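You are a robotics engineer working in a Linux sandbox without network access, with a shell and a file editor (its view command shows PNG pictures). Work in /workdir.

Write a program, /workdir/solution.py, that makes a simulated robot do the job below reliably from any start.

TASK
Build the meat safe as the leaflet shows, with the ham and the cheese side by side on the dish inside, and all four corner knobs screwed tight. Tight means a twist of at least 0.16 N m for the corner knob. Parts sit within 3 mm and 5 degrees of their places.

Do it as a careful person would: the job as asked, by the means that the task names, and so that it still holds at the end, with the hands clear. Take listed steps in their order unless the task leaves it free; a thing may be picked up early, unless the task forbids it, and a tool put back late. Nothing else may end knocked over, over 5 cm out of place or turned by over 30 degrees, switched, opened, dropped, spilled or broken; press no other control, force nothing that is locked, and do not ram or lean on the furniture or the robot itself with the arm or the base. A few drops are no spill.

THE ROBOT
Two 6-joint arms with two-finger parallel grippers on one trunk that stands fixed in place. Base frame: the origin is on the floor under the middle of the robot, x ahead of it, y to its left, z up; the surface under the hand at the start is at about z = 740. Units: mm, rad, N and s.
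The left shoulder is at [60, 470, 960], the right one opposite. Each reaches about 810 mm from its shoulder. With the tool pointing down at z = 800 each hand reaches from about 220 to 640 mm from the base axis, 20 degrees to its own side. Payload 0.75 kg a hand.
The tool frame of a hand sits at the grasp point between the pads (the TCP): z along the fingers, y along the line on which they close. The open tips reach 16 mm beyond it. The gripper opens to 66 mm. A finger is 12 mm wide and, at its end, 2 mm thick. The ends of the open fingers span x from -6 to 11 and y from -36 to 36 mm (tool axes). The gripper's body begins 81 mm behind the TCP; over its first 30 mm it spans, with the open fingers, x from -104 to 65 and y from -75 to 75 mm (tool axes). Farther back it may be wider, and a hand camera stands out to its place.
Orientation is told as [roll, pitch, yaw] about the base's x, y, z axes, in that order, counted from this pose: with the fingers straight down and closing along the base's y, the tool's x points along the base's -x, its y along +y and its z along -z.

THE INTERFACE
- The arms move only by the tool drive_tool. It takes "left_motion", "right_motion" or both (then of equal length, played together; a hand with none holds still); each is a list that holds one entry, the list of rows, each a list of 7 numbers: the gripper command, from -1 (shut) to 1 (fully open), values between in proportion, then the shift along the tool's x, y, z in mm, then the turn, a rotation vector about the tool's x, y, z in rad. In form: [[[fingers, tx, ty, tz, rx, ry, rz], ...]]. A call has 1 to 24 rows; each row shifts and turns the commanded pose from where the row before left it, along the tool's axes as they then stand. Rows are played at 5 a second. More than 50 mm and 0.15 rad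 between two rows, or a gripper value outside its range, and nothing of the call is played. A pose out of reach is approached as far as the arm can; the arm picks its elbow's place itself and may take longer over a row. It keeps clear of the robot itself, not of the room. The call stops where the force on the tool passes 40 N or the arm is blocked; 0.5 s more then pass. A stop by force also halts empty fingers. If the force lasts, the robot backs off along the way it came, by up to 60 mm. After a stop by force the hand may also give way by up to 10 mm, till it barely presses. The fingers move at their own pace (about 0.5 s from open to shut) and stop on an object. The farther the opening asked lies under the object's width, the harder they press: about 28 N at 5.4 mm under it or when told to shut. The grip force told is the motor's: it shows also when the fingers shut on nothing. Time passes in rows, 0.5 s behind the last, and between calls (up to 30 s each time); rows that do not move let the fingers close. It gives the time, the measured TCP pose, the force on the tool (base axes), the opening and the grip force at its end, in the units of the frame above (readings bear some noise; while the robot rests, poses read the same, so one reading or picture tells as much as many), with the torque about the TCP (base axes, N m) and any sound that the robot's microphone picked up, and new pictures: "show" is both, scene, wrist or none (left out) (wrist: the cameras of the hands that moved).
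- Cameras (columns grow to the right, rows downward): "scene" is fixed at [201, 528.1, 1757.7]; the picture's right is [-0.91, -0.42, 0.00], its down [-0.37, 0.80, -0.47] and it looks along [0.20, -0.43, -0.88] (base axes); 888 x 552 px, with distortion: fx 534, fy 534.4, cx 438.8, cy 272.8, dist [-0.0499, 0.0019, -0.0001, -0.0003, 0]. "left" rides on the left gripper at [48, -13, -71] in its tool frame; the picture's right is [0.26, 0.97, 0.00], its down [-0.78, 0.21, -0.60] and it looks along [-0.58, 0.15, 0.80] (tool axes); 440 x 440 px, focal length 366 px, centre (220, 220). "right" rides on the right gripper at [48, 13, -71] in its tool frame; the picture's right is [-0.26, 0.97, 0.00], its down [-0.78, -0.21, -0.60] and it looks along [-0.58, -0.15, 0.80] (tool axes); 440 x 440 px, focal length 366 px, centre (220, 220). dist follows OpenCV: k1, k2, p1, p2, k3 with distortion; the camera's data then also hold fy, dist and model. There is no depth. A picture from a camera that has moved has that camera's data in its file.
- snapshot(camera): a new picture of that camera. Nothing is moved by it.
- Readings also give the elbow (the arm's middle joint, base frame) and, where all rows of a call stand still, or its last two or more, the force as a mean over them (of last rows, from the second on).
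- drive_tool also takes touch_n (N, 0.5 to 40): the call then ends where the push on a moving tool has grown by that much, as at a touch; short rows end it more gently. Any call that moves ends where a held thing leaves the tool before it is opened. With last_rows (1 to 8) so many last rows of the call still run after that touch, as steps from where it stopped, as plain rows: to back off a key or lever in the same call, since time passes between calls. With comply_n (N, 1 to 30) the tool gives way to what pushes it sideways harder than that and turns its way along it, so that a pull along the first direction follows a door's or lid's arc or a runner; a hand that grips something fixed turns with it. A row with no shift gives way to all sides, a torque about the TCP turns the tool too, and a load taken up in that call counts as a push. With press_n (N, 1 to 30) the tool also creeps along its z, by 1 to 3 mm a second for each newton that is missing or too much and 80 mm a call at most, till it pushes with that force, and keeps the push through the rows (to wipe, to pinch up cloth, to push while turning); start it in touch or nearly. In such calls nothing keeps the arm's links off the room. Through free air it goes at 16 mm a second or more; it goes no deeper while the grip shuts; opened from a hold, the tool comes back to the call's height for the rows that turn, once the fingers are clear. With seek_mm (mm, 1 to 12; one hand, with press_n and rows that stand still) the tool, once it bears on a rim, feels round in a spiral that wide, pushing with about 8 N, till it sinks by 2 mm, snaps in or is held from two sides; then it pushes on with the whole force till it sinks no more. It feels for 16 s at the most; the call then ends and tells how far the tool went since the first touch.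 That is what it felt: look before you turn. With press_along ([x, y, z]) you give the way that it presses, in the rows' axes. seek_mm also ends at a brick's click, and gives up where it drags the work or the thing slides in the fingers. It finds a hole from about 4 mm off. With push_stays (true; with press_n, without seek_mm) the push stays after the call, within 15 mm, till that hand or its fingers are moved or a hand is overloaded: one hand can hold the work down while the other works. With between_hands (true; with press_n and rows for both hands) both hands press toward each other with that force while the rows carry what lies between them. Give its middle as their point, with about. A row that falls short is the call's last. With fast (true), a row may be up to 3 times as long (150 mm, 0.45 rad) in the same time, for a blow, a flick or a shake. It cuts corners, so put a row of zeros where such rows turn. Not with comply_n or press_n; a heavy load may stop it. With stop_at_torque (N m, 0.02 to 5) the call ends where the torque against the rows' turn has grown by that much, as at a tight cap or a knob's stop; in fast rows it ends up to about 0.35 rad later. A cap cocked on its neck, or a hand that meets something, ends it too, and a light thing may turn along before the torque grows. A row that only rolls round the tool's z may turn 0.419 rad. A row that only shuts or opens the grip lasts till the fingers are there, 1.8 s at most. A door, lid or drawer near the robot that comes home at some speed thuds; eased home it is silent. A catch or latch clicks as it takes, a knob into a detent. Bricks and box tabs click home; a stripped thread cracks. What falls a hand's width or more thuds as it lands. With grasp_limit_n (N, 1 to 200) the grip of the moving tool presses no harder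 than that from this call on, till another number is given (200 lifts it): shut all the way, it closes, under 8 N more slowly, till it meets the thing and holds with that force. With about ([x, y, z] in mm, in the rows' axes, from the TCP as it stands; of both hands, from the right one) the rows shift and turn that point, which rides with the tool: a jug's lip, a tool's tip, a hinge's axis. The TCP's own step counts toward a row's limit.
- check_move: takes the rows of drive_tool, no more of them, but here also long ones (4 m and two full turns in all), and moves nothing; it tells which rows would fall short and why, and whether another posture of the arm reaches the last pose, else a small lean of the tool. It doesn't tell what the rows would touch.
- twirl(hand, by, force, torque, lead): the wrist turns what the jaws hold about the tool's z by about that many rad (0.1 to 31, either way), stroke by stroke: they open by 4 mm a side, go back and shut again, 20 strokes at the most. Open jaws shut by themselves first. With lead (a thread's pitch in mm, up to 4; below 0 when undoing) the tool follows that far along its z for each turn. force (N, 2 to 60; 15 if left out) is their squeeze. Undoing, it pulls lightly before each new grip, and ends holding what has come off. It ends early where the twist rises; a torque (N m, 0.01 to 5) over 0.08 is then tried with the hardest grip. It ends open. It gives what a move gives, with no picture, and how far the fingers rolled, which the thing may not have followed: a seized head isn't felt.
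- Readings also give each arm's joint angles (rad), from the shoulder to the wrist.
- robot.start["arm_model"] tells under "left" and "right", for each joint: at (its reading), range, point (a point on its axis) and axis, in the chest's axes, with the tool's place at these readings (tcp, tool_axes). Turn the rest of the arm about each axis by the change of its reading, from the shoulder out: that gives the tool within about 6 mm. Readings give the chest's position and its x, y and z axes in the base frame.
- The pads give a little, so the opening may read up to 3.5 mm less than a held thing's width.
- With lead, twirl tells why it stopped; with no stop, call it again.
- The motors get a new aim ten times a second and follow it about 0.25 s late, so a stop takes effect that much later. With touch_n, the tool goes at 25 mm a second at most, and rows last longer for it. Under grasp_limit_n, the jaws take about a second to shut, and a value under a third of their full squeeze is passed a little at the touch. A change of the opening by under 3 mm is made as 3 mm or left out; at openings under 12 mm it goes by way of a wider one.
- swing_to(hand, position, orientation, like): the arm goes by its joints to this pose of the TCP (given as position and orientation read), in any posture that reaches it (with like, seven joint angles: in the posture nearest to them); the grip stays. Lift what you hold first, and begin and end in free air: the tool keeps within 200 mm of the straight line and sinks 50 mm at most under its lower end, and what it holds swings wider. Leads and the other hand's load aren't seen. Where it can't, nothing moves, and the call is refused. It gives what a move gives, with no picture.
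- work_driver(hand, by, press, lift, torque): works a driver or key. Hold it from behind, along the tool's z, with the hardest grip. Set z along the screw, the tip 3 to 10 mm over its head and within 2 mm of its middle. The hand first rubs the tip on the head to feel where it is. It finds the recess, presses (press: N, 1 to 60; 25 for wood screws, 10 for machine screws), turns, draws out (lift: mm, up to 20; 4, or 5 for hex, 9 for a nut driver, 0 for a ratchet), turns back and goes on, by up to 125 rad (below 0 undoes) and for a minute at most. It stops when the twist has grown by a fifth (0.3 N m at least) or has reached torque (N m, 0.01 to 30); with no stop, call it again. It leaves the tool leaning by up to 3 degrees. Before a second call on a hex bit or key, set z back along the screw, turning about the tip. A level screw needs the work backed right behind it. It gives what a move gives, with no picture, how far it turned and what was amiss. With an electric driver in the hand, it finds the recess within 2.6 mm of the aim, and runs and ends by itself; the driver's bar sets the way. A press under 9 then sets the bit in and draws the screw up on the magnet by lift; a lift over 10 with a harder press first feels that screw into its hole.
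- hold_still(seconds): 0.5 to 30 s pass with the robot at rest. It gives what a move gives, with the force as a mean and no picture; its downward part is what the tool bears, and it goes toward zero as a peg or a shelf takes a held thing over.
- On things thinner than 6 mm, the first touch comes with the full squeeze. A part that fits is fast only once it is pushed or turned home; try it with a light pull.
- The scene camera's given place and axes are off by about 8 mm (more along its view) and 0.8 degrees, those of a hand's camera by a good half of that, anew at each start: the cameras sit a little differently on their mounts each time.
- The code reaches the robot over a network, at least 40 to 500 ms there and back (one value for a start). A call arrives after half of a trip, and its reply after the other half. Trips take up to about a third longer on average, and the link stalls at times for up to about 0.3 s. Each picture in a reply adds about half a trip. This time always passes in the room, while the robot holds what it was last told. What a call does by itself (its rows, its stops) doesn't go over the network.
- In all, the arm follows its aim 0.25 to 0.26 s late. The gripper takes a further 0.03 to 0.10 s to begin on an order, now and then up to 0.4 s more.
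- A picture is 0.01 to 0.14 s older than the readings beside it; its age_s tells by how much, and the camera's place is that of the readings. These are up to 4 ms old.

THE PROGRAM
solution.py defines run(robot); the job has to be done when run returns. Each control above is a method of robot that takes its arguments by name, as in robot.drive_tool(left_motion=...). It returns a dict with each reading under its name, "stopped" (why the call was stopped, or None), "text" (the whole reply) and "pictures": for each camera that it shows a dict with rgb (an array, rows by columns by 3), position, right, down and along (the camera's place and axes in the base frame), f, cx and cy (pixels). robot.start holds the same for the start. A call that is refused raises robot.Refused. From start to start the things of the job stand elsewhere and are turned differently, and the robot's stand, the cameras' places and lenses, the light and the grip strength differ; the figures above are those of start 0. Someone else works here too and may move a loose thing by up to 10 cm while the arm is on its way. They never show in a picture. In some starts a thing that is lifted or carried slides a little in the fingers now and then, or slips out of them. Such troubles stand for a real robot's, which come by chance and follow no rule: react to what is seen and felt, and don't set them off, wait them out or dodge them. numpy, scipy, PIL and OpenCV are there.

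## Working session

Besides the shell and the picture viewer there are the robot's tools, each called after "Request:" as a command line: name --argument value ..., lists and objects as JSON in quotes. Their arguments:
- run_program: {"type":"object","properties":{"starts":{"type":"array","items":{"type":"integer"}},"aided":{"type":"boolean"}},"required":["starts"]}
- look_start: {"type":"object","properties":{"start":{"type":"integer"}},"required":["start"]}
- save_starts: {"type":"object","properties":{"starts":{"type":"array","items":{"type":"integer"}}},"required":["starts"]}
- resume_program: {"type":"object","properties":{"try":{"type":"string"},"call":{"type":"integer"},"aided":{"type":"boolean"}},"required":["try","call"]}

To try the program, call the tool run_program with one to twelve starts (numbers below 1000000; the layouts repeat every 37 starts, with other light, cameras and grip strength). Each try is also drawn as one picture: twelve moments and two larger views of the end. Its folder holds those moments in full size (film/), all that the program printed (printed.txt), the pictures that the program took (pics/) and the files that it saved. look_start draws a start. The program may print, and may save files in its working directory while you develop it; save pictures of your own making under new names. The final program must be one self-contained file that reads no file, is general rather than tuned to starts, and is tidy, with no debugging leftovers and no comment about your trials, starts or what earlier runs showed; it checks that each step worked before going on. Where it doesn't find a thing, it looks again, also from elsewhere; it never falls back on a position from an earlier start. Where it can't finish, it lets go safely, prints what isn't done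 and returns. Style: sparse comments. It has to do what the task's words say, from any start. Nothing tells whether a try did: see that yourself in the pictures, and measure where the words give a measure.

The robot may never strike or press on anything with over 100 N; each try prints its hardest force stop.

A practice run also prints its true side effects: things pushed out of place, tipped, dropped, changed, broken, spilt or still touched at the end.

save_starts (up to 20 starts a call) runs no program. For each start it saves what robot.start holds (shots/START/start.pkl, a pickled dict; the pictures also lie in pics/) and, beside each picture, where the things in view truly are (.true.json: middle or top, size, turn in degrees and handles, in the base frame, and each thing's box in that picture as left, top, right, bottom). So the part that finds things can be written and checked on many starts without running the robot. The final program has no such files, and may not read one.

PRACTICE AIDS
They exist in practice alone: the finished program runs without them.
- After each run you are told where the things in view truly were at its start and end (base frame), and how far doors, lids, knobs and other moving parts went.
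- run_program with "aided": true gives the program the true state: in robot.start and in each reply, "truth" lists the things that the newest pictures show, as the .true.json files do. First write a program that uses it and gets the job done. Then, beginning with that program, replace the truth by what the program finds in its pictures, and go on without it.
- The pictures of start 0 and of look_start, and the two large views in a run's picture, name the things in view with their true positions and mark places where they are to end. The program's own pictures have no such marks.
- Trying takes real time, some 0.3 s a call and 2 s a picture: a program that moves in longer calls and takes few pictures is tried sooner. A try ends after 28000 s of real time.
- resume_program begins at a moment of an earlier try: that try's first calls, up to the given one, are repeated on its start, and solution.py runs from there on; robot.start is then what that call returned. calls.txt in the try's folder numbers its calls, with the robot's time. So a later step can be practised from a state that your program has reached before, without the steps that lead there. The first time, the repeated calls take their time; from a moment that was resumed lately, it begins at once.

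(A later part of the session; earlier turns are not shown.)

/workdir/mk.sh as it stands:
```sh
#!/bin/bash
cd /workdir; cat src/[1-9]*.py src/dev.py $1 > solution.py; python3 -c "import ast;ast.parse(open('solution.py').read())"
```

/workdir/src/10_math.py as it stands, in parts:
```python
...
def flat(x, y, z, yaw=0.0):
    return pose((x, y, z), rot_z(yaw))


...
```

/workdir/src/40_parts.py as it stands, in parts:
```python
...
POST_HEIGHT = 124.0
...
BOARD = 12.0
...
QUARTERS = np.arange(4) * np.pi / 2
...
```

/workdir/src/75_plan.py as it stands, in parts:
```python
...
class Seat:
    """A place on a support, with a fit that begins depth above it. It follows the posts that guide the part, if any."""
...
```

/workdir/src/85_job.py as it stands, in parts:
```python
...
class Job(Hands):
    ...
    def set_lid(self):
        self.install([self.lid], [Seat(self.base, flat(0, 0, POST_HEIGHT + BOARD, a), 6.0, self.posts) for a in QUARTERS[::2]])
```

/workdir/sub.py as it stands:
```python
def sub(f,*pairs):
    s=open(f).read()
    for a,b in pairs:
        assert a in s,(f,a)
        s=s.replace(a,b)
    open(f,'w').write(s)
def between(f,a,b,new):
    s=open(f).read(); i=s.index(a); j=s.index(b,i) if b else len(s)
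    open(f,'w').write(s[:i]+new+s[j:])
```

```bash
cd /workdir && cat src/40_parts.py; cat src/dev.py exp6.py
```

```text
# ---------------------------------------------------------------- the parts

WOOD = (0.0, 1.5, -1.5)
GREEN = (-1.6, 1.6, 0.0)
RED = (1.5, -1.5, 0.0)
YELLOW = (0.5, 0.7, -1.2)
STEEL = (-0.6, 0.0, 1.0)
WHITE = (0.1, 0.3, 0.6)
BASE_TOP = 28.6
RECESS = 3.0
POST_HEIGHT = 124.0
TENON = 14.0
STUD = 24.0
BOARD = 12.0
THREAD = 5.9
PITCH = 1.0
TIGHT = 0.16
KNOB_GRIP = 15.5
KNOB_HEIGHT = 21.0
RACK_TOP = 22.0
CORNERS = np.array([(97.0, 72.0), (-97.0, 72.0), (-97.0, -72.0), (97.0, -72.0)])
SIDEWAYS = np.pi / 2
QUARTERS = np.arange(4) * np.pi / 2
LEANS = (0, 0.15, -0.15, 0.28, -0.28, 0.38, -0.38)
ALL_ROUND = np.arange(16) * np.pi / 8
POST_ROW = (-90, -30, 30, 90)
PANEL_ROW = (-72, -24, 24, 72)
LEAFLET = pose((0, 0, 5), rot_y(-np.pi / 3))
STUD_BODY = turned((2.9, POST_HEIGHT), (2.9, POST_HEIGHT + STUD - 1), (2.0, POST_HEIGHT + STUD))


def slab(half_x, half_y, low, high, x=0.0, y=0.0):
    return (x - half_x, y - half_y, low), (x + half_x, y + half_y, high)


def walls(half_x, half_y, width, low, high):
    return [slab(half_x, width / 2, low, high, y=side * (half_y - width / 2)) for side in (-1, 1)] + \
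           [slab(width / 2, half_y, low, high, x=side * (half_x - width / 2)) for side in (-1, 1)]


def along_walls(half_x, half_y, z, corner):
    """Places to take a tray or frame by a side; the middle of a long side is best."""
    offsets = lambda half: np.linspace(corner - half, half - corner, 5)
    return [((d, side * half_y, z), yaw, (d / 35) ** 2) for yaw in QUARTERS[::2] for side in (-1, 1) for d in offsets(half_x)] + \
           [((side * half_x, d, z), yaw, 1 + (d / 35) ** 2) for yaw in QUARTERS[1::2] for side in (-1, 1) for d in offsets(half_y)]


def all_round(z):
    """Places to take a round thing: across its middle, or with the fingertips if it lies far off."""
    return [(rot_z(yaw) @ (-short, 0, z + short / 2), yaw, short / 4) for yaw in np.arange(32) * np.pi / 16 for short in (0, 7)]


def level(outline, z):
    return np.c_[outline, np.full(len(outline), z)]


def base_shape():
    """Origin: middle of the top face, x along its length."""
    body = [slab(115, 90, -BASE_TOP, -RECESS), *walls(115, 90, 38, -BASE_TOP, 0)]
    mouth = slab(79, 54, -RECESS, 6)  # Edges in here would be taken for those of the recess.
    s = Shape(WOOD, boxes(*body), boxes(*body, mouth), top=BRIGHT)
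    s.rim(rectangle(115, 90), 0, step=6, trim=8)
    for x, y in CORNERS:
        s.rim(rectangle(8.25, 8.25, x, y)[::-1], 0, step=3, trim=1.5)
    s.flat = True
    return s


def frame_shape():
    """Origin: middle of the top face."""
    s = Shape(WOOD, boxes(*walls(115, 90, 37.3, -BOARD, 0)), top=BRIGHT)
    s.rim(rectangle(115, 90), 0, step=6, trim=8)
    s.rim(rectangle(77.7, 52.7)[::-1], 0, step=6, trim=3)
    for x, y in CORNERS:
        s.rim(circle(3.8, 8, x, y)[::-1], 0, trim=0)
    s.tips = level(CORNERS, -BOARD)
    s.hold(37.3, 56, along_walls(96.3, 71.3, 7, 40))
    s.flat = True
    return s


def post_shape():
    """Origin: middle of the shoulder above the tenon; the grooves face +x and +y."""
    tenon = slab(7.5, 7.5, -TENON, 0)
    core = [((*low, 0), (*high, POST_HEIGHT)) for low, high in
            (((-13, -13), (6, 6)), ((-13, -13), (13, -4)), ((-13, -13), (-4, 13)), ((4, 4), (13, 13)))]
    s = Shape(WOOD, boxes(tenon, slab(13, 13, 0, POST_HEIGHT), slab(3, 3, POST_HEIGHT, POST_HEIGHT + STUD)),
              boxes(tenon, *core, slab(2.2, 2.2, POST_HEIGHT + 1, POST_HEIGHT + STUD - 1)), top=BRIGHT)
    section = np.array([(13, -13), (13, -4), (6, -4), (6, 4), (13, 4), (13, 13),
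                        (4, 13), (4, 6), (-4, 6), (-4, 13), (-13, 13), (-13, -13)], float)
    s.rim(section, POST_HEIGHT, crease=0, step=2.5)
    s.rim(section, 0, facing=-1, crease=-1, step=2.5)
    s.uprights(section, 1, POST_HEIGHT - 1)
    s.rim(rectangle(7.5, 7.5), -TENON, facing=-1, crease=-1, step=2.5, trim=2)
    s.uprights(rectangle(7.5, 7.5), 2 - TENON, 0, step=2.5)
    s.hull(STUD_BODY, STEEL, 20)
    s.tips = level(rectangle(8.5, 8.5), -TENON)
    s.hold(26, 44, [((0, 0, z), yaw, (106 - z) / 100) for z in (106, 90) for yaw in QUARTERS], rise=TENON + 25)
    s.hold(26, 44, [((0, 0, 80), yaw, 2) for yaw in QUARTERS], rise=TENON + 25, tilts=(0.8, 0.95, SIDEWAYS), short=8)
    s.lies = True
    return s


def panel_shape(half, border=15.0):
    """Origin: middle of the lower edge, x along it."""
    bars = [slab(half, 3, z, z + border) for z in (0, POST_HEIGHT - border)] + \
           [slab(border / 2, 3, 0, POST_HEIGHT, x=side * (half - border / 2)) for side in (-1, 1)]
    s = Shape(GREEN, boxes(slab(half, 3, 0, POST_HEIGHT)), boxes(*bars), pure=True)
    s.rim(rectangle(half, 3), POST_HEIGHT, crease=0, step=5)
    s.rim(rectangle(half, 3), 0, facing=-1, crease=-1, step=5)
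    s.uprights(rectangle(half, 3), 1, POST_HEIGHT - 1, crease=-1)
    s.tips = level(rectangle(half, 4), 0)
    s.hold(6, 26, [((x, 0, POST_HEIGHT - 6), yaw, (x / 45) ** 2) for x in np.arange(-4, 5) * 13.0 if abs(x) < half - 24
                   for yaw in QUARTERS[::2]], rise=40)
    return s


def lid_shape():
    """Origin: middle of the underside of its flange."""
    s = Shape(GREEN, boxes(slab(83, 58, 0, 8), slab(77, 52, -6, 0), slab(11, 11, 8, 32)), pure=True)
    s.rim(rectangle(83, 58), 8, crease=-1, step=5, trim=5)
    s.rim(rectangle(83, 58), 0, facing=-1, crease=-1, step=5, trim=5)
    for x in (-39.8, 39.8):
        s.rim(rectangle(27.8, 43, x)[::-1], 8, crease=-1, step=6, trim=3)
    s.tips = level(rectangle(77, 52), -6)
    s.hold(22, 46, all_round(28.5), core=slice(0, 2))
    return s


def dish_shape():
    """Origin: middle of the foot."""
    s = Shape(WHITE, boxes(slab(72, 47, 0, 3), *walls(75, 50, 3, 0, 18)), boxes(slab(71, 46, 0, 17)))
    s.rim(rectangle(75, 49.7), 17, crease=-1, trim=13)
    s.rim(rectangle(74, 49), 0.5, facing=-1, crease=-1, trim=13)
    s.tips = level(rectangle(70, 45), 0)
    s.hold(3, 18, along_walls(73.5, 48.5, 23, 26), leans=LEANS)
    return s


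def round_shape(tint, pure, *profile):
    """Origin: middle of the foot."""
    radius, height = np.max(profile, axis=0)
    s = Shape(tint, boxes(slab(radius, radius, 0, height)), boxes(slab(0.6 * radius, 0.6 * radius, 1, height - 1)), pure)
    s.hull(turned(*profile), tint)
    s.tips = level(circle(0.7 * radius, 4), 0)
    s.round = True
    return s


def cheese_shape():
    s = round_shape(YELLOW, True, (24.8, 0), (26.5, 3), (26.5, 31), (23.4, 36))
    s.hold(53, 66, all_round(27), force=5, core=slice(0))
    s.hold(53, 66, [((0, 0, 20), yaw, 2) for yaw in QUARTERS], force=5, tilts=(SIDEWAYS,), core=slice(0))
    s.wobble, s.rough, s.lies = 0.25, 0.5, True
    return s


def knob_shape():
    s = round_shape(WHITE, False, (12, 0), (12.2, 17), (8, KNOB_HEIGHT))
    for z, short, tilts in ((KNOB_GRIP, 7, TILTS[:8]), (12, 9, (0.95, SIDEWAYS)), (7, 8, (2.2, 2.35))):
        s.hold(24.5, 42, [((0, 0, z), yaw, short - 7) for yaw in ALL_ROUND], tilts=tilts, core=slice(0), short=short)
    s.wobble, s.lies = 0.05, True
    return s


def ham_shape():
    """Origin: middle of the foot, y along its length, the fat toward +x."""
    s = Shape(RED, boxes(slab(25, 37, 0, 35)), boxes(slab(15, 26, 2, 33)), pure=True)
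    body = np.array([(a * (x - inset), b * (y - inset), z) for inset, z in ((2.5, 0), (0, 5), (0, 33), (2.5, 38))
                     for a in (-1, 1) for b in (-1, 1) for x, y in ((24.5, 32), (20.5, 36))])
    s.hull(body, np.where(body[:, :1] > 0, np.where(np.abs(body[:, 1:2]) < 33, BRIGHT, 0), RED))
    s.line((15.5, -31, 38), (15.5, 31, 38), UP, (0.2, 0, -1), -1, step=8)
    s.tips = level(rectangle(22, 34), 0)
    s.hold(50, 66, [((0, y, z), yaw, abs(y) / 8 + (z - 29) / 4) for y, z in ((0, 29), (-10, 29), (10, 29), (-20, 33), (20, 33))
                    for yaw in QUARTERS[1::2]], force=5, leans=LEANS, skews=(0, 0.2, -0.2), squares=0.45)
    s.wobble, s.rough = 0.4, 0.6
    return s


def rack_shape(half_x, half_y, height):
    """Origin: middle of the foot."""
    s = Shape(WOOD, boxes(slab(half_x, half_y, 0, height)), top=BRIGHT)
    s.rim(rectangle(half_x, half_y), height, trim=6)
    return s


def leaflet_shape():
    """The foot of the leaflet on its stand. Origin: on the table under the middle of its lower edge, x away from the robot."""
    s = Shape(WHITE, boxes(slab(3, 210, 0, 8, 3)))
    up, front = LEAFLET[:3, 0], LEAFLET[:3, 2]
    s.line(*apply(LEAFLET, [(0, -210, 0), (0, 210, 0)]), front, -up, -1, step=8)
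    for side in (-1, 1):
        s.line(*apply(LEAFLET, [(0, 210 * side, 0), (70, 210 * side, 0)]), front, (0, side, 0), -1)
    return s


def post_row_shape():
    """The post rack with the studs of its four posts, which stand out better than wood on wood."""
    s = rack_shape(115, 25, RACK_TOP)
    for x in POST_ROW:
        s.hull(STUD_BODY + (x, 0, RACK_TOP), STEEL, 16)
        s.opaque = np.concatenate([s.opaque, boxes(slab(13, 13, RACK_TOP, RACK_TOP + POST_HEIGHT - 1, x))])
    return s


# ---------------------------------------------------------------- dev
import pickle, time, os, io, sys, traceback
np.set_printoptions(suppress=True, precision=2, linewidth=170)
LOG = open('log.txt', 'w')
def note(*a, **k): print(*a, **k, file=LOG, flush=True)
def deg(T): return untwist(T) * (1, 1, 1, 57.3, 57.3, 57.3)
VIEWS = []
CALLS = [0]
LAST = {}
_call = Rig.call
def call(self, control, **a):
    r = _call(self, control, **a)
    CALLS[0] += 1
    LAST['reply'] = r
    if r.get('stopped'): note('   STOP', CALLS[0], control, r['stopped'])
    return r
Rig.call = call
_look = Rig.look
def look(self, arm):
    v = _look(self, arm)
    names = [f.name for f in traceback.extract_stack()[:-1] if f.name not in ('observe', 'run', '<module>', 'wrapped')]
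    VIEWS.append(dict(rgb=v.rgb, T=v.T, side=arm.side, q=arm.q.copy(), tag='/'.join(names[-2:]), call=CALLS[0], truth=LAST['reply'].get('truth'),
                      hands=[(a.tool(), a.width) for a in self.arms], mount=arm.mount, errors=arm.errors.copy(), blockers=v.blockers,
                      things=[(t.name, t.shape.solid[0, 0, 4], t.T.copy()) for t in self.world]))
    v.index = len(VIEWS) - 1
    return v
Rig.look = look
SERVO = []
_follow = Arm.follow
def follow(self, way, rest=0, free=True):
    rec = dict(side=self.side, q0=self.q.copy(), cmd0=self.cmd.copy(), way=np.array(way), rest=rest, free=free, held=self.held and self.held.name, synced=self.synced, bias=self.bias.copy(), band=self.band.copy(),
               who=traceback.extract_stack()[-2].name, call=CALLS[0])
    _follow(self, way, rest, free)
    SERVO.append(dict(rec, q=self.q.copy(), cmd=self.cmd.copy(), force=self.force.copy()))
Arm.follow = follow
def dump():
    pickle.dump(SERVO, open('servo.pkl', 'wb'))
    pickle.dump(VIEWS, open('views.pkl', 'wb'))
def show(T): return f"{T[:3,3].round(1)} yaw {np.degrees(yaw_of(T)):.1f} lean {np.degrees(lean_of(T)):.1f}"
class _P(pickle.Pickler):
    def persistent_id(self, o):
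        if isinstance(o, type) and globals().get(o.__name__) is o: return o.__name__
        if o is LAST.get('robot'): return 'ROBOT'
class _U(pickle.Unpickler):
    def persistent_load(self, k): return LAST.get('robot') if k == 'ROBOT' else globals()[k]
def save(job, name):
    _P(open(f'ck_{name}.pkl', 'wb')).dump((job, CALLS[0])); note(f'CHECKPOINT {name} call {CALLS[0]} cpu {time.process_time():.0f}')
def restore(path):
    LAST['robot0'] = type('R', (), dict(start=pickle.load(open('/workdir/shots/0/start.pkl', 'rb'))))
    job, CALLS[0] = _U(open(path, 'rb')).load()
    for k, v in Job(LAST['robot0']).__dict__.items(): job.__dict__.setdefault(k, v)
    for name in ('dish', 'ham', 'cheese', 'frame', 'lid'): getattr(job, name).shape = globals()[name + '_shape']()
    for k in job.knobs: k.shape = knob_shape()
    for k in job.posts: k.shape = post_shape()
    if os.path.exists(os.path.dirname(path) + '/leaflet.npy'): job.keep_out = moved(np.load(os.path.dirname(path) + '/leaflet.npy') @ LEAFLET, boxes(((0, -212, -150), (310, 212, 0))))
    for t in job.world:
        t.__dict__.setdefault('doubt', 0.0); t.__dict__.setdefault('balks', 0); t.__dict__.setdefault('origin', None); t.shape.__dict__.setdefault('girth', None); t.shape.__dict__.setdefault('rough', 0.0); t.shape.grasps = [Grasp(*g) for g in getattr(t.shape, 'grasps', [])]
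        t.shape.__dict__.setdefault('wobble', 1.0); t.shape.__dict__.setdefault('lies', False)
    return job

def steps(robot, todo, ck=None):
    LAST['robot'] = robot
    job = restore(ck) if ck else Job(robot)
    try:
        if ck:
            job.call('hold_still', seconds=0.5)
            for a in job.arms: a.lose_sync()
        for step in todo:
            getattr(job, step[0])(*step[1:])
            save(job, '_'.join(map(str, step)))
        job.clear()
        print('DONE calls', CALLS[0])
    except Failed as e: print('FAILED', step, e); note('FAILED', e); traceback.print_exc(file=LOG); LOG.flush(); job.clear()
    finally:
        dump()
ALL = [('survey',), ('set_dish',), ('set_ham',), ('set_cheese',), ('set_post', 2), ('set_post', 3), ('set_post', 1), ('set_post', 0),
       ('set_panel', 3), ('set_panel', 2), ('set_panel', 0), ('set_panel', 1), ('set_frame',), ('set_knob', 3), ('set_knob', 2), ('set_knob', 0), ('set_knob', 1), ('set_lid',)]

def run(robot):
    steps(robot, ALL)
```

```bash
cd /workdir && for d in runs/047_start* runs/048_start*; do n=$(awk '/PLAN lid/{f=1} f' $d/log.txt | grep -c "   try"); echo $d $n; done | awk '$2>2'; 
```

```text
runs/047_start200 3
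runs/047_start204 6
runs/047_start207 6
runs/047_start208 6
runs/048_start217 6
runs/048_start218 3
runs/048_start223 8
```

```bash
cd /workdir && for d in runs/047_start204 runs/047_start207 runs/048_start217; do echo == $d; awk '/PLAN lid/{f=1} f' $d/log.txt | cut -c1-260; done
```

```text
== runs/047_start204
PLAN lid right 0.5 tilt 28 [ 0.   0.  28.5]   to [  0.   0. 136.] yaw 180.0 lean 0.0 call 1267
   refind lid [304] share 0.98 of 56 moved [-0.02  0.2  -1.55 -0.    0.   -0.04]
   refind lid [304, 305] share 0.96 of 45 moved [ 0.18  0.07 -0.56 -0.    0.    0.06]
   refind lid [304, 305, 306] share 1.00 of 32 moved [ 0.08  0.02 -0.05 -0.    0.    0.01]
   shut 21.4 miss [-0.25  0.18  1.06  0.02 -0.05 -0.21]
   study lid [307] share 0.95 of 19 moved [ 0.34 -0.72 -0.7  -0.07  0.38  0.71]
   study lid [308, 309, 310] share 0.65 of 252 moved [-0.34 -0.09 -0.88  0.02 -0.55 -0.33] base 23/32 [-0.64 -0.53  0.08] post 36/53 [-0.5  -0.32 -0.31] post 1/1 [-0.45  0.41  0.17] post 29/37 [ 0.8   0.34 -0.66] post 38/58 [ 1.03 -0.62  0.47]
   try 0 15:-3.4(1.0) 15:-4.7(3.2) 15:-2.2(1.0) 12:+1.4(0.5) 11:+3.1(1.2) 10:+3.4(2.3) 10:+2.1(1.8) 10:+0.8(1.1) 2:+4.2(2.6) 2:+5.1(3.5) [-2.1 -4.3 10.7]
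   study lid [311, 312] share 0.70 of 135 moved [ 1.27  0.19  0.07 -0.2   0.4  -0.26] base 7/8 [ 0.29  0.04 -0.1 ] post 42/54 [ 0.18  0.28 -0.95] post 0/0 [-0.13 -0.16 -0.1 ] post 30/38 [-0.52 -0.   -0.52] post 0/0 [-0.21  0.4  -0.1 ]
   try 1 15:+2.6(1.4) 12:-1.6(1.0) 11:-1.4(0.8) 2:+4.3(2.0) 2:+5.2(3.6) [ 0.3 -0.9  7.4]
   study lid [313, 314] share 0.73 of 132 moved [-0.02  0.13  0.16 -0.11  0.29 -0.26] base 7/9 [ 0.01 -0.13  0.01] post 43/56 [ 0.03 -0.   -0.69] post 0/0 [-0.12 -0.02  0.01] post 34/38 [-0.13 -0.02 -0.46] post 0/0 [0.15 0.01 0.01]
   try 2 15:-2.8(0.9) 12:-1.7(0.5) 11:-1.5(1.4) 10:+0.2(1.3) 10:-0.1(1.1) 10:-0.8(1.1) 2:+3.7(2.2) 2:+2.1(1.6) -2:+4.7(1.5) -2:+4.8(1.5) [-1.9 -2.4  7.6]
   study lid [315, 316] share 0.68 of 133 moved [-0.02 -0.11 -0.25 -1.45 -1.7   0.2 ] base 7/9 [ 0.02 -0.02  0.  ] post 45/57 [ 0.05  0.06 -0.22] post 0/0 [-0.02 -0.02  0.  ] post 32/39 [-0.   -0.04 -0.5 ] post 0/0 [0.03 0.02 0.  ]
   try 3 15:-2.1(1.9) 12:-1.1(0.4) 11:+0.1(0.5) 2:+4.2(2.9) 2:+5.2(3.0) [-3.1 -3.3  5.3]
   study lid [317, 318, 319] share 0.78 of 246 moved [-0.88 -0.83  1.62  0.09 -0.28 -0.94] base 12/19 [ 0.5   0.91 -0.07] post 23/32 [ 0.33  1.15 -0.07] post 77/83 [ 0.2  -0.65 -3.1 ] post 0/2 [-0.76 -0.73  0.04] post 14/16 [-1.02  0.55 -0.34]
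   try 4 15:-0.3(2.1) 12:-0.5(1.2) 11:-3.3(1.1) 10:-1.2(1.7) 10:-1.2(2.0) 10:-1.2(1.8) 10:+1.4(0.5) 2:+1.0(0.6) -2:+3.5(1.2) -2:+4.2(1.3) [-2.8 -4.6  4.7]
   study lid [320, 321] share 0.61 of 134 moved [ 1.06  0.74  0.53  0.14  0.18 -0.04] base 1/1 [0.57 0.46 0.02] post 0/0 [0.6  0.43 0.02] post 44/50 [ 0.6  -0.4  -0.11] post 1/1 [-0.66 -0.46  0.1 ] post 0/0 [-0.44  0.53  0.02]
   study lid [320, 321] share 0.95 of 125 moved [-0.45 -0.11 -0.4   0.51  1.76  1.13] base 0/1 [-0.26 -0.76  0.05] post 0/0 [-0.2  -0.84  0.05] post 44/49 [-0.63  0.19  0.04] post 1/1 [0.24 0.71 0.09] post 0/0 [ 0.85 -0.3   0.05]
   sits? across 0.7 up 5.4 turn 2.5
   study lid [322, 323] share 0.82 of 131 moved [-0.98 -0.09 -1.    0.58  1.68 -0.37] base 2/8 [-0.52  0.37 -0.01] post 0/4 [-0.53  0.33 -0.03] post 45/47 [ 0.34  0.57 -0.17] post 1/1 [ 0.46 -0.31  0.04] post 0/0 [-0.36 -0.53 -0.01]
   try 5 15:-3.7(1.3) 15:+2.1(0.8) 12:-3.5(1.1) 11:+1.8(1.5) 10:-1.4(1.2) 10:-2.6(0.9) 2:-0.2(0.7) -2:+1.3(1.1) [1.  0.5 4.6]
   study lid [324, 325] share 0.96 of 80 moved [ 0.48  0.37 -0.66 -0.19  0.05 -0.51] base 0/1 [ 0.05 -0.9  -0.03] post 0/0 [ 0.01 -0.85 -0.03] post 42/46 [-1.06  0.06 -0.07] post 1/1 [ 0.    0.9  -0.11] post 0/0 [ 0.85  0.1  -0.03]
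   study lid [324, 325] share 0.97 of 80 moved [-0.44 -0.61 -0.95 -0.22 -0.02 -0.34] base 0/1 [0.18 0.26 0.04] post 0/0 [0.23 0.2  0.04] post 41/45 [ 0.26 -0.23 -0.04] post 1/1 [-0.14 -0.33  0.06] post 0/0 [-0.2   0.12  0.04]
   sits? across 0.7 up -0.5 turn 0.5
   study lid [326, 327] share 0.97 of 134 moved [-0.3  -0.14 -1.05 -0.13  0.07 -0.16] base 0/1 [ 0.34 -0.43 -0.  ] post 0/0 [ 0.34 -0.42 -0.  ] post 38/45 [-0.46 -0.52  0.11] post 1/1 [-0.4   0.44  0.03] post 0/0 [ 0.41  0.35 -0.  ]
   study lid [326, 327] share 0.96 of 134 moved [-0.95  0.33 -0.71  0.03  0.06  0.35] base 0/1 [ 0.17  0.27 -0.  ] post 0/0 [ 0.17  0.28 -0.  ] post 38/45 [ 0.24 -0.2   0.02] post 1/1 [-0.19 -0.26  0.01] post 0/0 [-0.28  0.17 -0.  ]
   sits? across 0.4 up -1.0 turn 0.2
CHECKPOINT set_lid call 1374 cpu 300
== runs/047_start207
PLAN lid right 1.0 tilt 34 [ 0.   0.  28.5]   to [  0.   0. 136.] yaw 0.0 lean 0.0 call 1448
   refind lid [345] share 0.99 of 67 moved [-0.06  0.26 -0.28 -0.    0.    0.05]
   refind lid [345, 346] share 0.97 of 60 moved [ 0.14  0.03 -0.11 -0.    0.   -0.02]
   refind lid [345, 346, 347] share 0.95 of 38 moved [-0.07 -0.03  0.   -0.    0.   -0.01]
   shut 21.4 miss [-0.29 -1.7   0.14  0.31 -0.06  0.29]
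   study lid [348] share 1.00 of 16 moved [ 0.21  0.01 -0.61 -0.14  0.01  0.  ]
   study lid [349, 350, 351] share 0.63 of 248 moved [-0.06 -0.46 -0.29 -0.21  0.21 -0.37] base 15/17 [-0.37  0.09 -0.12] post 35/37 [-0.51  0.39 -0.77] post 24/30 [-0.26  0.07 -0.49] post 12/19 [ 0.05 -0.14 -0.43] post 34/36 [ 0.45  0.16 -1.22]
   try 0 15:+0.8(0.4) 12:+0.1(0.9) 11:+0.4(1.2) 10:-1.1(0.9) 2:+3.6(1.1) 2:+4.0(1.3) [ 1.2 -0.8  2.5]
   study lid [352, 353] share 0.72 of 136 moved [ 0.69  0.39 -1.23 -0.67 -0.39  0.42] base 8/8 [-0.06  0.05  0.01] post 36/40 [-0.04 -0.01 -0.17] post 0/0 [0.07 0.04 0.01] post 0/0 [-0.03 -0.08  0.01] post 36/38 [ 0.02 -0.18 -0.56]
   try 1 15:+1.1(1.2) 12:+0.6(1.3) 11:-0.3(0.4) 2:+3.3(1.8) 2:+4.0(1.5) [-0.8 -2.5  3.1]
   study lid [354, 355] share 0.70 of 135 moved [ 0.27 -0.13  0.54  0.09 -2.05  0.31] base 8/8 [ 0.04  0.11 -0.02] post 39/42 [ 0.02  0.14 -0.05] post 0/0 [ 0.08 -0.01 -0.02] post 0/0 [-0.13  0.06 -0.02] post 37/39 [-0.13 -0.19 -0.48]
   try 2 15:+1.2(0.8) 12:-1.0(1.0) 11:-2.1(1.0) 10:-0.9(0.5) 2:+4.6(1.5) 2:+5.3(3.0) [0.8 3.  2.1]
   study lid [356, 357] share 0.75 of 131 moved [ 6.19  0.78  0.63  0.45 -1.2  -0.38] base 8/10 [ 0.4  -0.11  0.01] post 39/43 [ 0.44 -0.04 -0.02] post 0/0 [-0.07 -0.42  0.01] post 0/0 [0.14 0.39 0.01] post 37/39 [-0.38  0.04 -0.34]
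   try 3 15:-1.1(1.3) 12:-1.9(2.3) 11:-2.5(1.7) 10:-1.5(0.6) 2:-0.0(1.0) -2:+2.3(2.4) [3.5 7.9 1.6]
   study lid [358, 359] share 0.43 of 89 moved [ 0.58  0.57 -0.08  0.07 -0.1   0.71] base 3/3 [-0.19 -0.39  0.06] post 40/44 [-0.09 -0.42  0.02] post 0/0 [-0.29  0.11  0.06] post 0/0 [ 0.48 -0.27  0.06] post 37/39 [ 0.28  0.31 -0.06]
   study lid [358, 359] share 0.84 of 115 moved [ 1.38 -0.36 -1.01 -0.47 -1.72 -0.95] base 3/3 [ 0.07  0.11 -0.  ] post 39/43 [ 0.08  0.19 -0.02] post 0/0 [ 0.1  -0.06 -0.  ] post 0/0 [-0.11  0.07 -0.  ] post 37/39 [-0.04 -0.11 -0.1 ]
   sits? across 3.5 up 3.0 turn 2.3
   study lid [360, 361, 362] share 0.69 of 239 moved [-7.75 -2.14  0.11  0.1  -0.47  0.06] base 28/31 [ 0.26  0.32 -0.02] post 45/49 [ 0.04  0.38 -0.38] post 56/76 [ 0.15 -0.45  0.21] post 11/21 [-0.24  0.3  -0.79] post 2/2 [-0.33 -0.29  0.03]
   try 4 15:-1.5(0.7) 12:-2.9(2.1) 11:-1.3(0.2) 2:+4.8(1.7) 2:+4.9(1.9) [3.6 5.7 0.6]
   study lid [363, 364] share 0.67 of 124 moved [ 0.47 -0.4  -0.26 -0.39  0.28  0.14] base 1/4 [ 0.09 -0.1  -0.  ] post 7/9 [ 0.1  -0.06 -0.07] post 30/39 [-0.18 -0.15  0.43] post 0/0 [ 0.09  0.1  -0.  ] post 1/1 [-0.16  0.11  0.04]
   try 5 15:-3.1(0.5) 15:-3.4(1.8) 15:+1.2(2.5) 12:+2.1(1.3) 11:+1.2(0.6) 2:+1.4(2.2) -2:+1.7(2.3) [4.9 7.2 1.3]
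   study lid [365, 366] share 0.91 of 82 moved [-0.18 -1.43 -0.31  0.18  0.07 -0.87] base 0/0 [-0.18 -0.4   0.01] post 0/0 [-0.15 -0.43  0.01] post 29/34 [-0.31  0.16  0.36] post 0/0 [ 0.43 -0.19  0.01] post 0/0 [0.17 0.39 0.01]
   study lid [365, 366] share 0.94 of 78 moved [ 0.37  0.63 -0.82  0.61  0.5  -0.92] base 0/0 [ 0.18 -0.76  0.04] post 0/0 [ 0.26 -0.82  0.04] post 31/35 [-0.62 -0.3   0.22] post 0/0 [0.83 0.13 0.04] post 0/0 [-0.17  0.68  0.04]
   sits? across 0.4 up -0.1 turn 1.0
   study lid [367, 368] share 0.93 of 149 moved [-0.1  -0.42 -0.82  0.19 -0.1  -0.82] base 0/0 [ 0.11  0.57 -0.02] post 0/0 [ 0.07  0.6  -0.02] post 30/35 [ 0.59 -0.05 -0.04] post 0/0 [-0.6   0.13 -0.02] post 0/0 [-0.09 -0.55 -0.02]
   study lid [367, 368] share 0.95 of 149 moved [ 0.02 -0.26 -0.71  0.17 -0.26  0.12] base 0/0 [-0.09  0.38 -0.01] post 0/0 [-0.11  0.39 -0.01] post 30/35 [ 0.38  0.15 -0.02] post 0/0 [-0.4  -0.07 -0.01] post 0/0 [ 0.09 -0.35 -0.01]
   sits? across 1.4 up -0.6 turn 0.8
CHECKPOINT set_lid call 1540 cpu 343
== runs/048_start217
PLAN lid right 1.2 tilt 34 [ 0.   0.  28.5]   to [  0.   0. 136.] yaw 0.0 lean 0.0 call 1390
   refind lid [327] share 1.00 of 46 moved [-1.39 -1.55 -0.67  0.    0.    0.16]
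   refind lid [327, 328] share 1.00 of 29 moved [ 0.04  0.16 -0.47  0.    0.    0.09]
   refind lid [327, 328, 329] share 0.92 of 13 moved [ 0.12 -0.07  0.06  0.    0.   -0.03]
   shut 21.4 miss [ 0.05  1.26  0.04  0.03 -0.35  0.22]
   study lid [330] share 0.42 of 6 moved [ 1.45 -0.16  0.77 -0.19 -7.84 -0.55]
   study lid [331, 332, 333] share 0.68 of 259 moved [-2.86  0.58  0.36 -1.69  7.77 -3.44] base 4/6 [-0.12 -0.17 -0.24] post 14/18 [-0.5   0.36  0.05] post 32/35 [-1.37 -0.44 -1.07] post 0/0 [-0.18  0.57 -0.24] post 38/47 [-0.27  0.18 -0.53]
   try 0 15:+3.0(4.5) 12:+5.1(4.3) 11:+5.2(4.2) 10:+4.6(4.5) [ 4.   5.6 -0.7]
   study lid [334, 335] share 0.69 of 139 moved [ 0.8  -0.51 -0.64 -0.71 -1.24 -0.13] base 0/0 [ 0.32 -0.17  0.01] post 0/0 [ 0.33 -0.18  0.01] post 8/8 [-0.15 -0.41 -0.  ] post 0/0 [-0.32  0.15  0.01] post 27/36 [ 0.21  0.28 -0.18]
   try 1 15:+5.3(3.3) 12:-1.3(1.4) 11:-1.1(1.7) 10:+0.1(1.1) 10:+0.3(1.6) 10:-0.5(0.3) 2:+3.7(2.0) 2:+4.6(2.0) [-1.6 -2.6  4.4]
   study lid [336, 337] share 0.73 of 139 moved [ 0.   -0.14  0.41 -0.39  0.34 -0.05] base 0/0 [ 0.52  0.22 -0.02] post 0/0 [ 0.5   0.26 -0.02] post 9/9 [ 0.16 -0.49 -0.06] post 0/0 [-0.54 -0.19 -0.02] post 15/21 [-0.29  0.52  0.01]
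   try 2 15:+2.1(3.2) 12:+3.2(1.7) 11:+1.9(0.8) 2:+1.9(1.3) 2:+2.8(1.4) [-3.2 -5.   9.4]
   study lid [338, 339] share 0.75 of 139 moved [-1.11  0.26 -0.56 -0.48  0.77 -0.48] base 0/0 [-0.42 -0.51  0.04] post 0/0 [-0.37 -0.57  0.04] post 9/9 [-0.45  0.31  0.03] post 0/0 [0.46 0.45 0.04] post 16/20 [ 0.56 -0.44  0.03]
   try 3 15:+2.6(0.8) 12:-0.1(0.6) 11:-0.0(0.3) 2:+1.7(2.2) 2:+2.4(1.9) -2:+5.1(1.8) -2:+5.6(2.0) [-2.8 -2.8  8.1]
   study lid [340, 341, 342] share 0.71 of 242 moved [-1.44 -1.19  2.29 -1.75 -0.39  0.26] base 44/47 [ 0.46 -0.25  0.05] post 25/32 [ 0.62 -0.42 -0.25] post 91/105 [-0.22 -0.44 -0.29] post 23/23 [-0.22  0.21 -0.65] post 35/36 [0.27 0.34 0.41]
   try 4 15:-2.8(0.6) 12:-0.5(1.0) 11:-1.3(1.5) 10:+1.0(0.7) 2:+2.8(1.2) 2:+3.8(1.6) [-2.7 -0.3 11.6]
   study lid [343, 344] share 0.82 of 119 moved [ 0.06  0.15  0.23 -0.3  -0.2  -0.27] base 25/29 [ 0.34  0.01 -0.07] post 16/20 [ 0.19  0.29 -0.08] post 61/75 [-0.1  -0.28 -0.08] post 26/26 [-0.24  0.14 -0.28] post 38/42 [-0.19  0.37  0.2 ]
   try 5 15:-1.4(0.5) 12:-1.6(1.2) 11:-2.3(1.7) 10:-1.3(0.8) 2:+0.4(0.8) -2:+0.0(1.8) [-2.7 -4.6  4.7]
   study lid [345, 346] share 0.90 of 67 moved [-0.57  0.02 -0.46  0.14 -0.07  0.17] base 22/26 [-0.74 -0.2   0.06] post 0/0 [-0.67 -0.3   0.06] post 68/75 [-0.05  0.64 -0.05] post 25/25 [ 0.97  0.18 -0.26] post 41/42 [ 0.13 -0.93  0.09]
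   study lid [345, 346] share 1.00 of 66 moved [-0.04  0.27 -0.7   0.14 -0.05  0.03] base 22/26 [ 0.52 -0.16  0.06] post 0/0 [ 0.6  -0.26  0.06] post 70/75 [ 0.02 -0.6   0.01] post 25/25 [-0.36  0.13 -0.09] post 41/42 [0.24 0.43 0.03]
   sits? across 1.9 up -2.1 turn 0.2
   study lid [347, 348] share 0.97 of 123 moved [ 0.19 -0.58 -0.95  0.26 -0.06 -0.02] base 22/26 [-0.41 -0.13 -0.02] post 0/0 [-0.44 -0.1  -0.02] post 65/75 [-0.05  0.41 -0.1 ] post 24/25 [ 0.45  0.25 -0.02] post 38/42 [ 0.12 -0.39  0.03]
   study lid [347, 348] share 0.96 of 123 moved [ 0.86 -0.14  0.22  0.22 -0.03  0.12] base 22/26 [ 0.33  0.33 -0.01] post 0/0 [ 0.31  0.36 -0.01] post 65/75 [ 0.4  -0.34 -0.05] post 24/25 [-0.28 -0.25 -0.01] post 38/42 [-0.3   0.36  0.  ]
   sits? across 0.8 up -0.7 turn 0.3
CHECKPOINT set_lid call 1482 cpu 337
```

```bash
cd /workdir && cp -r src src_bak9 && python3 - <<'E'
from sub import sub
sub('src/85_job.py', ("[Seat(self.base, flat(0, 0, POST_HEIGHT + BOARD, a), 6.0, self.posts) for a in QUARTERS[::2]]", "[Seat(self.frame, flat(0, 0, 0, a), 6.0) for a in QUARTERS[::2]]"))
E
grep -n "def set_lid" -A2 src/85_job.py; cat src/30_vision.py
```

```text
174:    def set_lid(self):
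175-        self.install([self.lid], [Seat(self.frame, flat(0, 0, 0, a), 6.0) for a in QUARTERS[::2]])


# ---------------------------------------------------------------- seeing

BRIGHT = np.array([0.45, 0.45, 0.1])
TILTS = (0, 0.2, 0.35, 0.5, 0.6, 0.7, 0.8, 0.9, -0.2, -0.35, -0.5, -0.6, -0.7)
UP = np.array([0.0, 0.0, 1.0])
FINGER_OUTLINE = np.array([(x, y, z) for z, half, thick in ((17, 7, 4), (-30, 18, 22), (-62, 26, 34))
                           for x in (-half, half) for y in (-1, thick)], float)
Grasp = collections.namedtuple("Grasp", "cost pose entry doubt", defaults=[None, 0.0])


class Shape:
    """Sample points on a part's edges, with boxes for the room it takes (solid) and for what it hides (opaque).

    An edge point has a place, a direction, the normals of its two faces, a flag for when both faces show (1 the
    first is the brighter, 0 either may be, -1 no edge is seen) and a tint: the colour that the part has more of
    than its surroundings. Pure parts are seen by that colour alone.
    """

    def __init__(self, tint, solid, opaque=None, pure=False, top=None):
        self.tint, self.pure = np.array(tint, float), pure
        self.top = self.tint if top is None else top
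        self.solid, self.opaque = solid, solid if opaque is None else opaque
        self.edges = np.zeros((0, 16))
        self.hulls, self.grasps = [], []
        self.round, self.lies, self.flat, self.wobble, self.rough = False, False, False, 1.0, 0.0

    def on_table(self, x, y, yaw=0.0, fall=0.0):
        """The part's pose on the table, standing or fallen over toward yaw."""
        B = moved(pose(R=rot_y(fall)), self.solid)
        return pose((x, y, TABLE - (B[:, 2, 3] - (np.abs(B[:, 2, :3]) * B[:, :, 4]).sum(1)).min()), rot_z(yaw) @ rot_y(fall))

    def hold(self, width, opening, spots, force=200, rise=30, tilts=TILTS, leans=(0,), skews=(0,), squares=1.0, core=slice(None), short=0):
        """Adds grasps at the spots (place, heading, cost). A tool that leans or is askew squares the part by the given share."""
        self.width, self.opening, self.force, self.rise = width, opening, force, rise
        for (place, yaw, cost), tilt, lean, skew in itertools.product(spots, tilts, leans, skews):
            G = hand(place, yaw, tilt) @ pose((0, 0, -short))
            pivot = pose((*apply(G, (0, 0, 8))[:2], place[2] - 12))
            entry = pivot @ flat(0, 0, 0, skew) @ twist(np.r_[0, 0, 0, lean * np.cross(UP, G[:3, 1])]) @ inv(pivot) @ G
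            if lean:
                entry = raised(entry, max(0, 3 - gap(moved(entry, fingers(opening)), boxes(((-300, -300, -99), (300, 300, 0))))))
            if gap(moved(entry, GRIPPER), self.solid) > 4 and gap(moved(entry, fingers(opening)), self.solid[core]) > 0.5:
                cost += 2 * tilt ** 2 + 0.3 * (tilt < 0) + 5 * abs(lean) + 4 * abs(skew)
                self.grasps.append(Grasp(cost, blend(entry, G, squares), entry, np.hypot(lean, skew) * (1 - squares) / 2))
        self.grasps.sort(key=lambda g: g.cost)

    def line(self, a, b, first, second, crease, step=4.0, trim=1.0):
        a, b = np.array(a, float), np.array(b, float)
        length = norm(b - a)
        count = max(1, round((length - 2 * trim) / step))
        t = trim + (np.arange(count) + 0.5) / count * (length - 2 * trim)
        d = (b - a) / length
        tint = self.top if first[2] > 0.9 else self.tint
        rows = np.hstack([a + t[:, None] * d, np.tile(np.r_[d, first, second, crease, tint], (count, 1))])
        self.edges = np.vstack([self.edges, rows])

    def rim(self, outline, z, facing=1, crease=1, step=4.0, trim=1.0):
        """outline runs anticlockwise round solid material, clockwise round a hole."""
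        for a, b in zip(outline, np.roll(outline, -1, 0)):
            out = np.array([b[1] - a[1], a[0] - b[0], 0]) / norm(b - a)
            self.line((*a, z), (*b, z), facing * UP, out, crease, step, trim)

    def uprights(self, outline, low, high, crease=0, step=6.0):
        for before, a, after in zip(np.roll(outline, 1, 0), outline, np.roll(outline, -1, 0)):
            faces = [np.array([d[1], -d[0], 0]) / norm(d) for d in (a - before, after - a)]
            self.line((*a, low), (*a, high), *faces, crease, step)

    def hull(self, points, tint, count=48):
        """A rounded part of the shape, whose outline depends on where it is seen from."""
        self.hulls.append((points, np.broadcast_to(tint, points.shape), count))

    def seen_from(self, eye):
        rows = [self.edges]
        for body, tints, count in self.hulls:
            rays = body - eye
            axes = np.linalg.svd(rays.mean(0)[None])[2]
            order = cv2.convexHull((rays @ axes[1:].T / (rays @ axes[:1].T)).astype(np.float32), returnPoints=False)[:, 0]
            ring = body[order]
            sides = np.roll(ring, -1, 0) - ring
            ends = np.cumsum(norm(sides, axis=1))
            marks = np.arange(0.5, count) / count * ends[-1]
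            k = np.searchsorted(ends, marks)
            along = sides[k] / norm(sides[k], axis=1)[:, None]
            points = ring[k] + sides[k] + along * (marks - ends[k])[:, None]
            front = (eye - points) / norm(eye - points, axis=1)[:, None]
            out = np.cross(along, front)
            out *= (np.sign((out * (points - ring.mean(0))).sum(1)) / norm(out, axis=1))[:, None]
            rows.append(np.c_[points, along, front, out - 0.3 * front, -np.ones(count), tints[order[k]]])
        return np.vstack(rows)


def turned(*profile):
    """Points on a round body with these radii and heights."""
    return np.vstack([np.c_[circle(radius, 32), np.full(32, z)] for radius, z in profile])


def rectangle(half_x, half_y, x=0.0, y=0.0):
    return np.array([(1, -1), (1, 1), (-1, 1), (-1, -1)]) * (half_x, half_y) + (x, y)


def circle(radius, count=16, x=0.0, y=0.0):
    a = np.arange(count) * 2 * np.pi / count
    return np.c_[np.cos(a), np.sin(a)] * radius / np.cos(np.pi / count) + (x, y)


class Thing:
    """A part at the pose T. It stands on another thing, or on the table; grip is its pose in the hand that holds it."""

    def __init__(self, name, shape, T, on=None):
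        self.name, self.shape, self.T, self.on = name, shape, T, on
        self.grip, self.origin, self.doubt, self.balks = None, None, 0.0, 0


class View:
    """A hand camera's picture with the camera's calibrated pose."""

    def __init__(self, picture, arm):
        self.rgb, self.arm, self.q = picture["rgb"], arm, arm.q.copy()
        self.f, self.centre = picture["f"], np.array([picture["cx"], picture["cy"]]) - 0.5
        self.size = np.array(self.rgb.shape[1::-1])
        self.image = cv2.GaussianBlur(self.rgb.astype(np.float32), (0, 0), 0.7)
        self.T = arm.tool() @ arm.mount
        self.blockers = arm.rig.other(arm).body()
        self.carried = {a.held: (a, a.tool()) for a in arm.rig.arms if a.held}
        self.free = np.ones(self.rgb.shape[:2], np.uint8)
        for side in (-1, 1):
            finger = apply(arm.tool(), (FINGER_OUTLINE + (0, arm.width / 2, 0)) * (1, side, 1))
            cv2.fillConvexPoly(self.free, cv2.convexHull(self.project(finger)[0].astype(np.int32)), 0)

    def undo(self, thing):
        """The motion that takes a held thing back to where it was when the picture was taken."""
        arm, then = self.carried.get(thing, (None, None))
        return then @ inv(arm.tool()) if arm and arm.held is thing else np.eye(4)

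    def project(self, points, T=None):
        local = apply(inv(self.T if T is None else T), points)
        return local[..., :2] / np.maximum(local[..., 2:], 1) * self.f + self.centre, local

    def shows(self, uv):
        inside = np.all((uv > 3) & (uv < self.size - 4), axis=-1)
        at = np.clip(uv + 0.5, 0, self.size - 1).astype(int)
        return inside & (self.free[at[..., 1], at[..., 0]] > 0)

    def light(self, uv):
        return self.image[tuple(uv.round().astype(int).T[::-1])].mean(1)


def opaque(things):
    return np.concatenate([boxes()] + [moved(t.T, t.shape.opaque) for t in things])


def solid(things):
    return np.concatenate([boxes()] + [moved(t.T, t.shape.solid) for t in things])


def outline(view, thing, T, camera, cover):
    """The edge points of thing at T that face the camera: places on it, pixels, normals and expected colour steps."""
    eye = apply(inv(T), camera[:3, 3])
    E = thing.shape.seen_from(eye)
    sight = eye - E[:, :3]
    sight /= norm(sight, axis=1)[:, None]
    a, b = (sight * E[:, 6:9]).sum(1), (sight * E[:, 9:12]).sum(1)
    crease = (a > 0) & (b > 0)
    keep = (np.maximum(a, b) > 0.04) & ~(crease & (E[:, 12] < 0))
    keep[keep] = ~hidden(apply(T, E[keep, :3]), camera[:3, 3], cover)
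    E, a, crease = E[keep], a[keep], crease[keep]
    uv = view.project(apply(T, E[:, :3]), camera)[0]
    along = view.project(apply(T, E[:, :3] + 0.1 * E[:, 3:6]), camera)[0] - uv
    normal = along[:, ::-1] * (1, -1) / (norm(along, axis=1)[:, None] + 1e-12)
    face, edge = np.where(a[:, None] > 0, E[:, 6:9], E[:, 9:12]), np.where(a[:, None] > 0, E[:, 9:12], E[:, 6:9])
    into = (edge * face).sum(1)[:, None] * face - edge
    inward = view.project(apply(T, E[:, :3] + 0.1 * into), camera)[0] - uv
    normal *= np.where((inward * normal).sum(1) < 0, -1, 1)[:, None]
    want = np.where(crease[:, None], E[:, 12:13] * BRIGHT, np.where(a[:, None] > 0, E[:, 13:], thing.shape.tint))
    return E[:, :3], uv, normal, want


def find_edges(view, uv, normal, want, pure, reach):
    """Looks along each normal for the likeliest edge; gives its offset in pixels and its contrast."""
    t = np.arange(-reach - 1.5, reach + 1.6, 0.5)
    profile = 0
    for k in (-1.2, 0, 1.2):
        grid = ((uv + k * normal[:, ::-1] * (1, -1))[:, None] + t[:, None] * normal[:, None]).astype(np.float32)
        profile = profile + cv2.remap(view.image, grid, None, cv2.INTER_LINEAR, borderMode=cv2.BORDER_REPLICATE) / 3
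    step = profile[:, 4:] - profile[:, :-4]
    level = (profile[:, 4:] + profile[:, :-4]) / 2 + 20
    t = t[2:-2]
    agree = (step / level * want[:, None]).sum(2)
    size = norm(step, axis=2)
    contrast = size / level.mean(2) / 1.73
    if pure:
        size = contrast = np.where(want.min(1, keepdims=True) < -1, agree, contrast)
    peak = np.zeros(size.shape, bool)
    peak[:, 1:-1] = (size[:, 1:-1] >= size[:, :-2]) & (size[:, 1:-1] > size[:, 2:])
    contrast = np.clip(contrast, 0, 0.3) * peak * np.where(agree < -0.01, 0.15, 1)
    j = np.clip((contrast * np.exp(-(t / reach) ** 2)).argmax(1), 1, len(t) - 2)
    i = np.arange(len(uv))
    a, b, c = size[i, j - 1], size[i, j], size[i, j + 1]
    return t[j] + 0.5 * np.clip(0.5 * (a - c) / np.minimum(a - 2 * b + c, -1e-9), -1, 1), contrast[i, j]


class Freedom:
    """Lets things move together: sigma is how far, along and about the axes of frame."""

    def __init__(self, things, sigma, frame=None):
        self.things = list(things)
        self.frame = (self.things[0].T if frame is None else frame).copy()
        self.sigma = np.maximum(np.array(sigma, float), [1e-3] * 3 + [1e-6] * 3)
        self.x = np.zeros(6)
        self.spread = self.sigma

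    def motion(self):
        return self.frame @ twist(self.x) @ inv(self.frame)


def resting(things, shift, turn, frame=None, height=0.3):
    return Freedom(things, (shift, shift, height, 0, 0, turn), pose(things[0].T[:3, 3]) if frame is None else frame)


STEADY = (0.3, 0.3, 0.3, 1e-3, 1e-3, 1e-3)
FAIR = (0.5, 0.5, 0.5, 2e-3, 2e-3, 2e-3)
LOOSE = (1.0, 1.0, 1.0, 4e-3, 4e-3, 4e-3)
FINE = (4, 3, 2.5, 2)
WIDE = (10, 7, 5, 3.5, 2.5, 2)


def fit(views, freedoms, world, reaches=FINE, camera=STEADY, riders=()):
    """Moves the freed things till their edges lie on those in the views; gives each one's share of edges found."""
    things = list(dict.fromkeys(t for f in freedoms for t in f.things))
    world = list(dict.fromkeys(list(world) + things))
    first = {t: t.T.copy() for t in things}
    eyes = [Freedom([], camera, v.T) for v in views]
    blocks = list(freedoms) + eyes
    prior = np.concatenate([b.sigma for b in blocks]) ** -2

    def place():
        for t in things:
            t.T = first[t]
            for f in reversed(freedoms):
                if t in f.things:
                    t.T = f.motion() @ t.T

    for reach in reaches:
        matches, shown = [], dict.fromkeys(things, 0)
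        for view, eye in zip(views, eyes):
            cover = np.concatenate([view.blockers] + [moved(view.undo(t) @ t.T, t.shape.opaque) for t in world])
            for t in (t for t in things if t not in riders):
                points, uv, normal, want = outline(view, t, view.undo(t) @ t.T, eye.frame @ twist(eye.x), cover)
                ok = view.shows(uv + reach * normal) & view.shows(uv - reach * normal)
                if not ok.any():
                    continue
                points, uv, normal = points[ok], uv[ok], normal[ok]
                offset, contrast = find_edges(view, uv, normal, want[ok], t.shape.pure, reach)
                shown[t] += len(points)
                ok = contrast > 0.035
                matches.append((view, eye, inv(view.undo(t)) @ eye.frame, t, points[ok], normal[ok], (uv + offset[:, None] * normal)[ok],
                                np.minimum(contrast[ok] / 0.15, 1)))
        for _ in range(4):
            x = np.concatenate([b.x for b in blocks])
            H, g, found = np.diag(prior), prior * x, dict.fromkeys(things, 0)
            for view, eye, lens, t, points, normal, target, trust in matches:
                C = lens @ twist(eye.x)
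                X = apply(t.T, points)
                uv, local = view.project(X, C)
                r = ((uv - target) * normal).sum(1)
                slope = np.c_[normal, -(normal * local[:, :2]).sum(1) / local[:, 2]] * view.f / local[:, 2:] @ C[:3, :3].T
                J = np.zeros((len(r), len(x)))
                for k, b in enumerate(blocks):
                    if b is eye or t in b.things:
                        F = lens if b is eye else b.frame
                        part = np.c_[slope @ F[:3, :3], np.cross(X - apply(F, b.x[:3]), slope) @ F[:3, :3]]
                        J[:, 6 * k:6 * k + 6] = -part if b is eye else part
                w = trust / (1 + (r / (0.25 * reach)) ** 2) / (0.35 * reach) ** 2
                H += J.T @ (J * w[:, None])
                g += J.T @ (w * r)
                found[t] += (np.abs(r) < np.maximum(1.1, t.shape.rough * view.f / local[:, 2])).sum()
            x = x - np.linalg.solve(H, g)
            for k, b in enumerate(blocks):
                b.x = x[6 * k:6 * k + 6]
            place()
    covariance = inv(H)
    for k, b in enumerate(blocks):
        b.covariance = covariance[6 * k:6 * k + 6, 6 * k:6 * k + 6]
        b.spread = np.sqrt(np.diag(b.covariance))
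    for t in things:
        t.found, t.shown = found[t], shown[t]
    return [found[t] / max(shown[t], 12) for t in things]


def scan(views, things, frame, half, yaws, step, keep=3):
    """Tries the things, as one body, on a grid in frame's x-y plane; gives the motions that suit the views best, in order."""
    xs, ys = (np.arange(-int(h / step), int(h / step) + 1) * step for h in np.broadcast_to(half, 2))
    grid = np.array([(x, y, 0) for x in xs for y in ys], float) @ frame[:3, :3].T
    scores = np.zeros((len(yaws), len(grid)))
    turns = [frame @ pose(R=rot_z(a)) @ inv(frame) for a in yaws]
    for view in views:
        blur = np.clip(0.55 * step * view.f / norm(frame[:3, 3] - view.T[:3, 3]), 1.0, 7.0)
        soft = cv2.GaussianBlur(np.log(view.image + 20), (0, 0), blur) * blur * 2.5 / 8
        slopes = np.stack([cv2.Sobel(soft, -1, 1, 0), cv2.Sobel(soft, -1, 0, 1)], 2).reshape(*soft.shape[:2], 6)
        usable = cv2.erode(view.free, np.ones((3, 3)), iterations=int(blur), borderValue=0)
        slopes *= usable[..., None]
        shifts = (grid @ view.T[:3, :3]).astype(np.float32)
        for thing, (k, turn) in itertools.product(things, enumerate(turns)):
            T = turn @ thing.T
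            points, _, normal, want = outline(view, thing, T, view.T, moved(turn, opaque(things)))
            pick = np.nonzero(want.any(1))[0]
            pick = pick[::max(1, len(pick) * len(things) // 110)]
            if not len(pick):
                continue
            local = view.project(apply(T, points[pick]))[1].astype(np.float32)[None] + shifts[:, None]
            uv = local[..., :2] / np.maximum(local[..., 2:], 1) * np.float32(view.f) + view.centre.astype(np.float32)
            weights = (normal[pick, :, None] * want[pick, None, :]).reshape(-1, 6).astype(np.float32)
            value = 0
            for channels in (slice(0, 3), slice(3, 6)):
                seen = cv2.remap(np.ascontiguousarray(slopes[..., channels]), uv, None, cv2.INTER_LINEAR)
                value = value + np.einsum("gpc,pc->gp", seen, weights[:, channels])
            scores[k] += np.clip(value / 0.3, -0.7, 1).sum(1)
    best = []
    for _ in range(keep):
        k, j = np.unravel_index(scores.argmax(), scores.shape)
        best.append(pose(grid[j]) @ turns[k])
        near = np.abs(np.arange(len(yaws)) - k) <= 2
        scores[np.ix_(near, norm(grid - grid[j], axis=1) < 3.1 * step)] = -np.inf
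    return best
```

```bash
cd /workdir && ./mk.sh exp6.py
```

```text
(no output)
```

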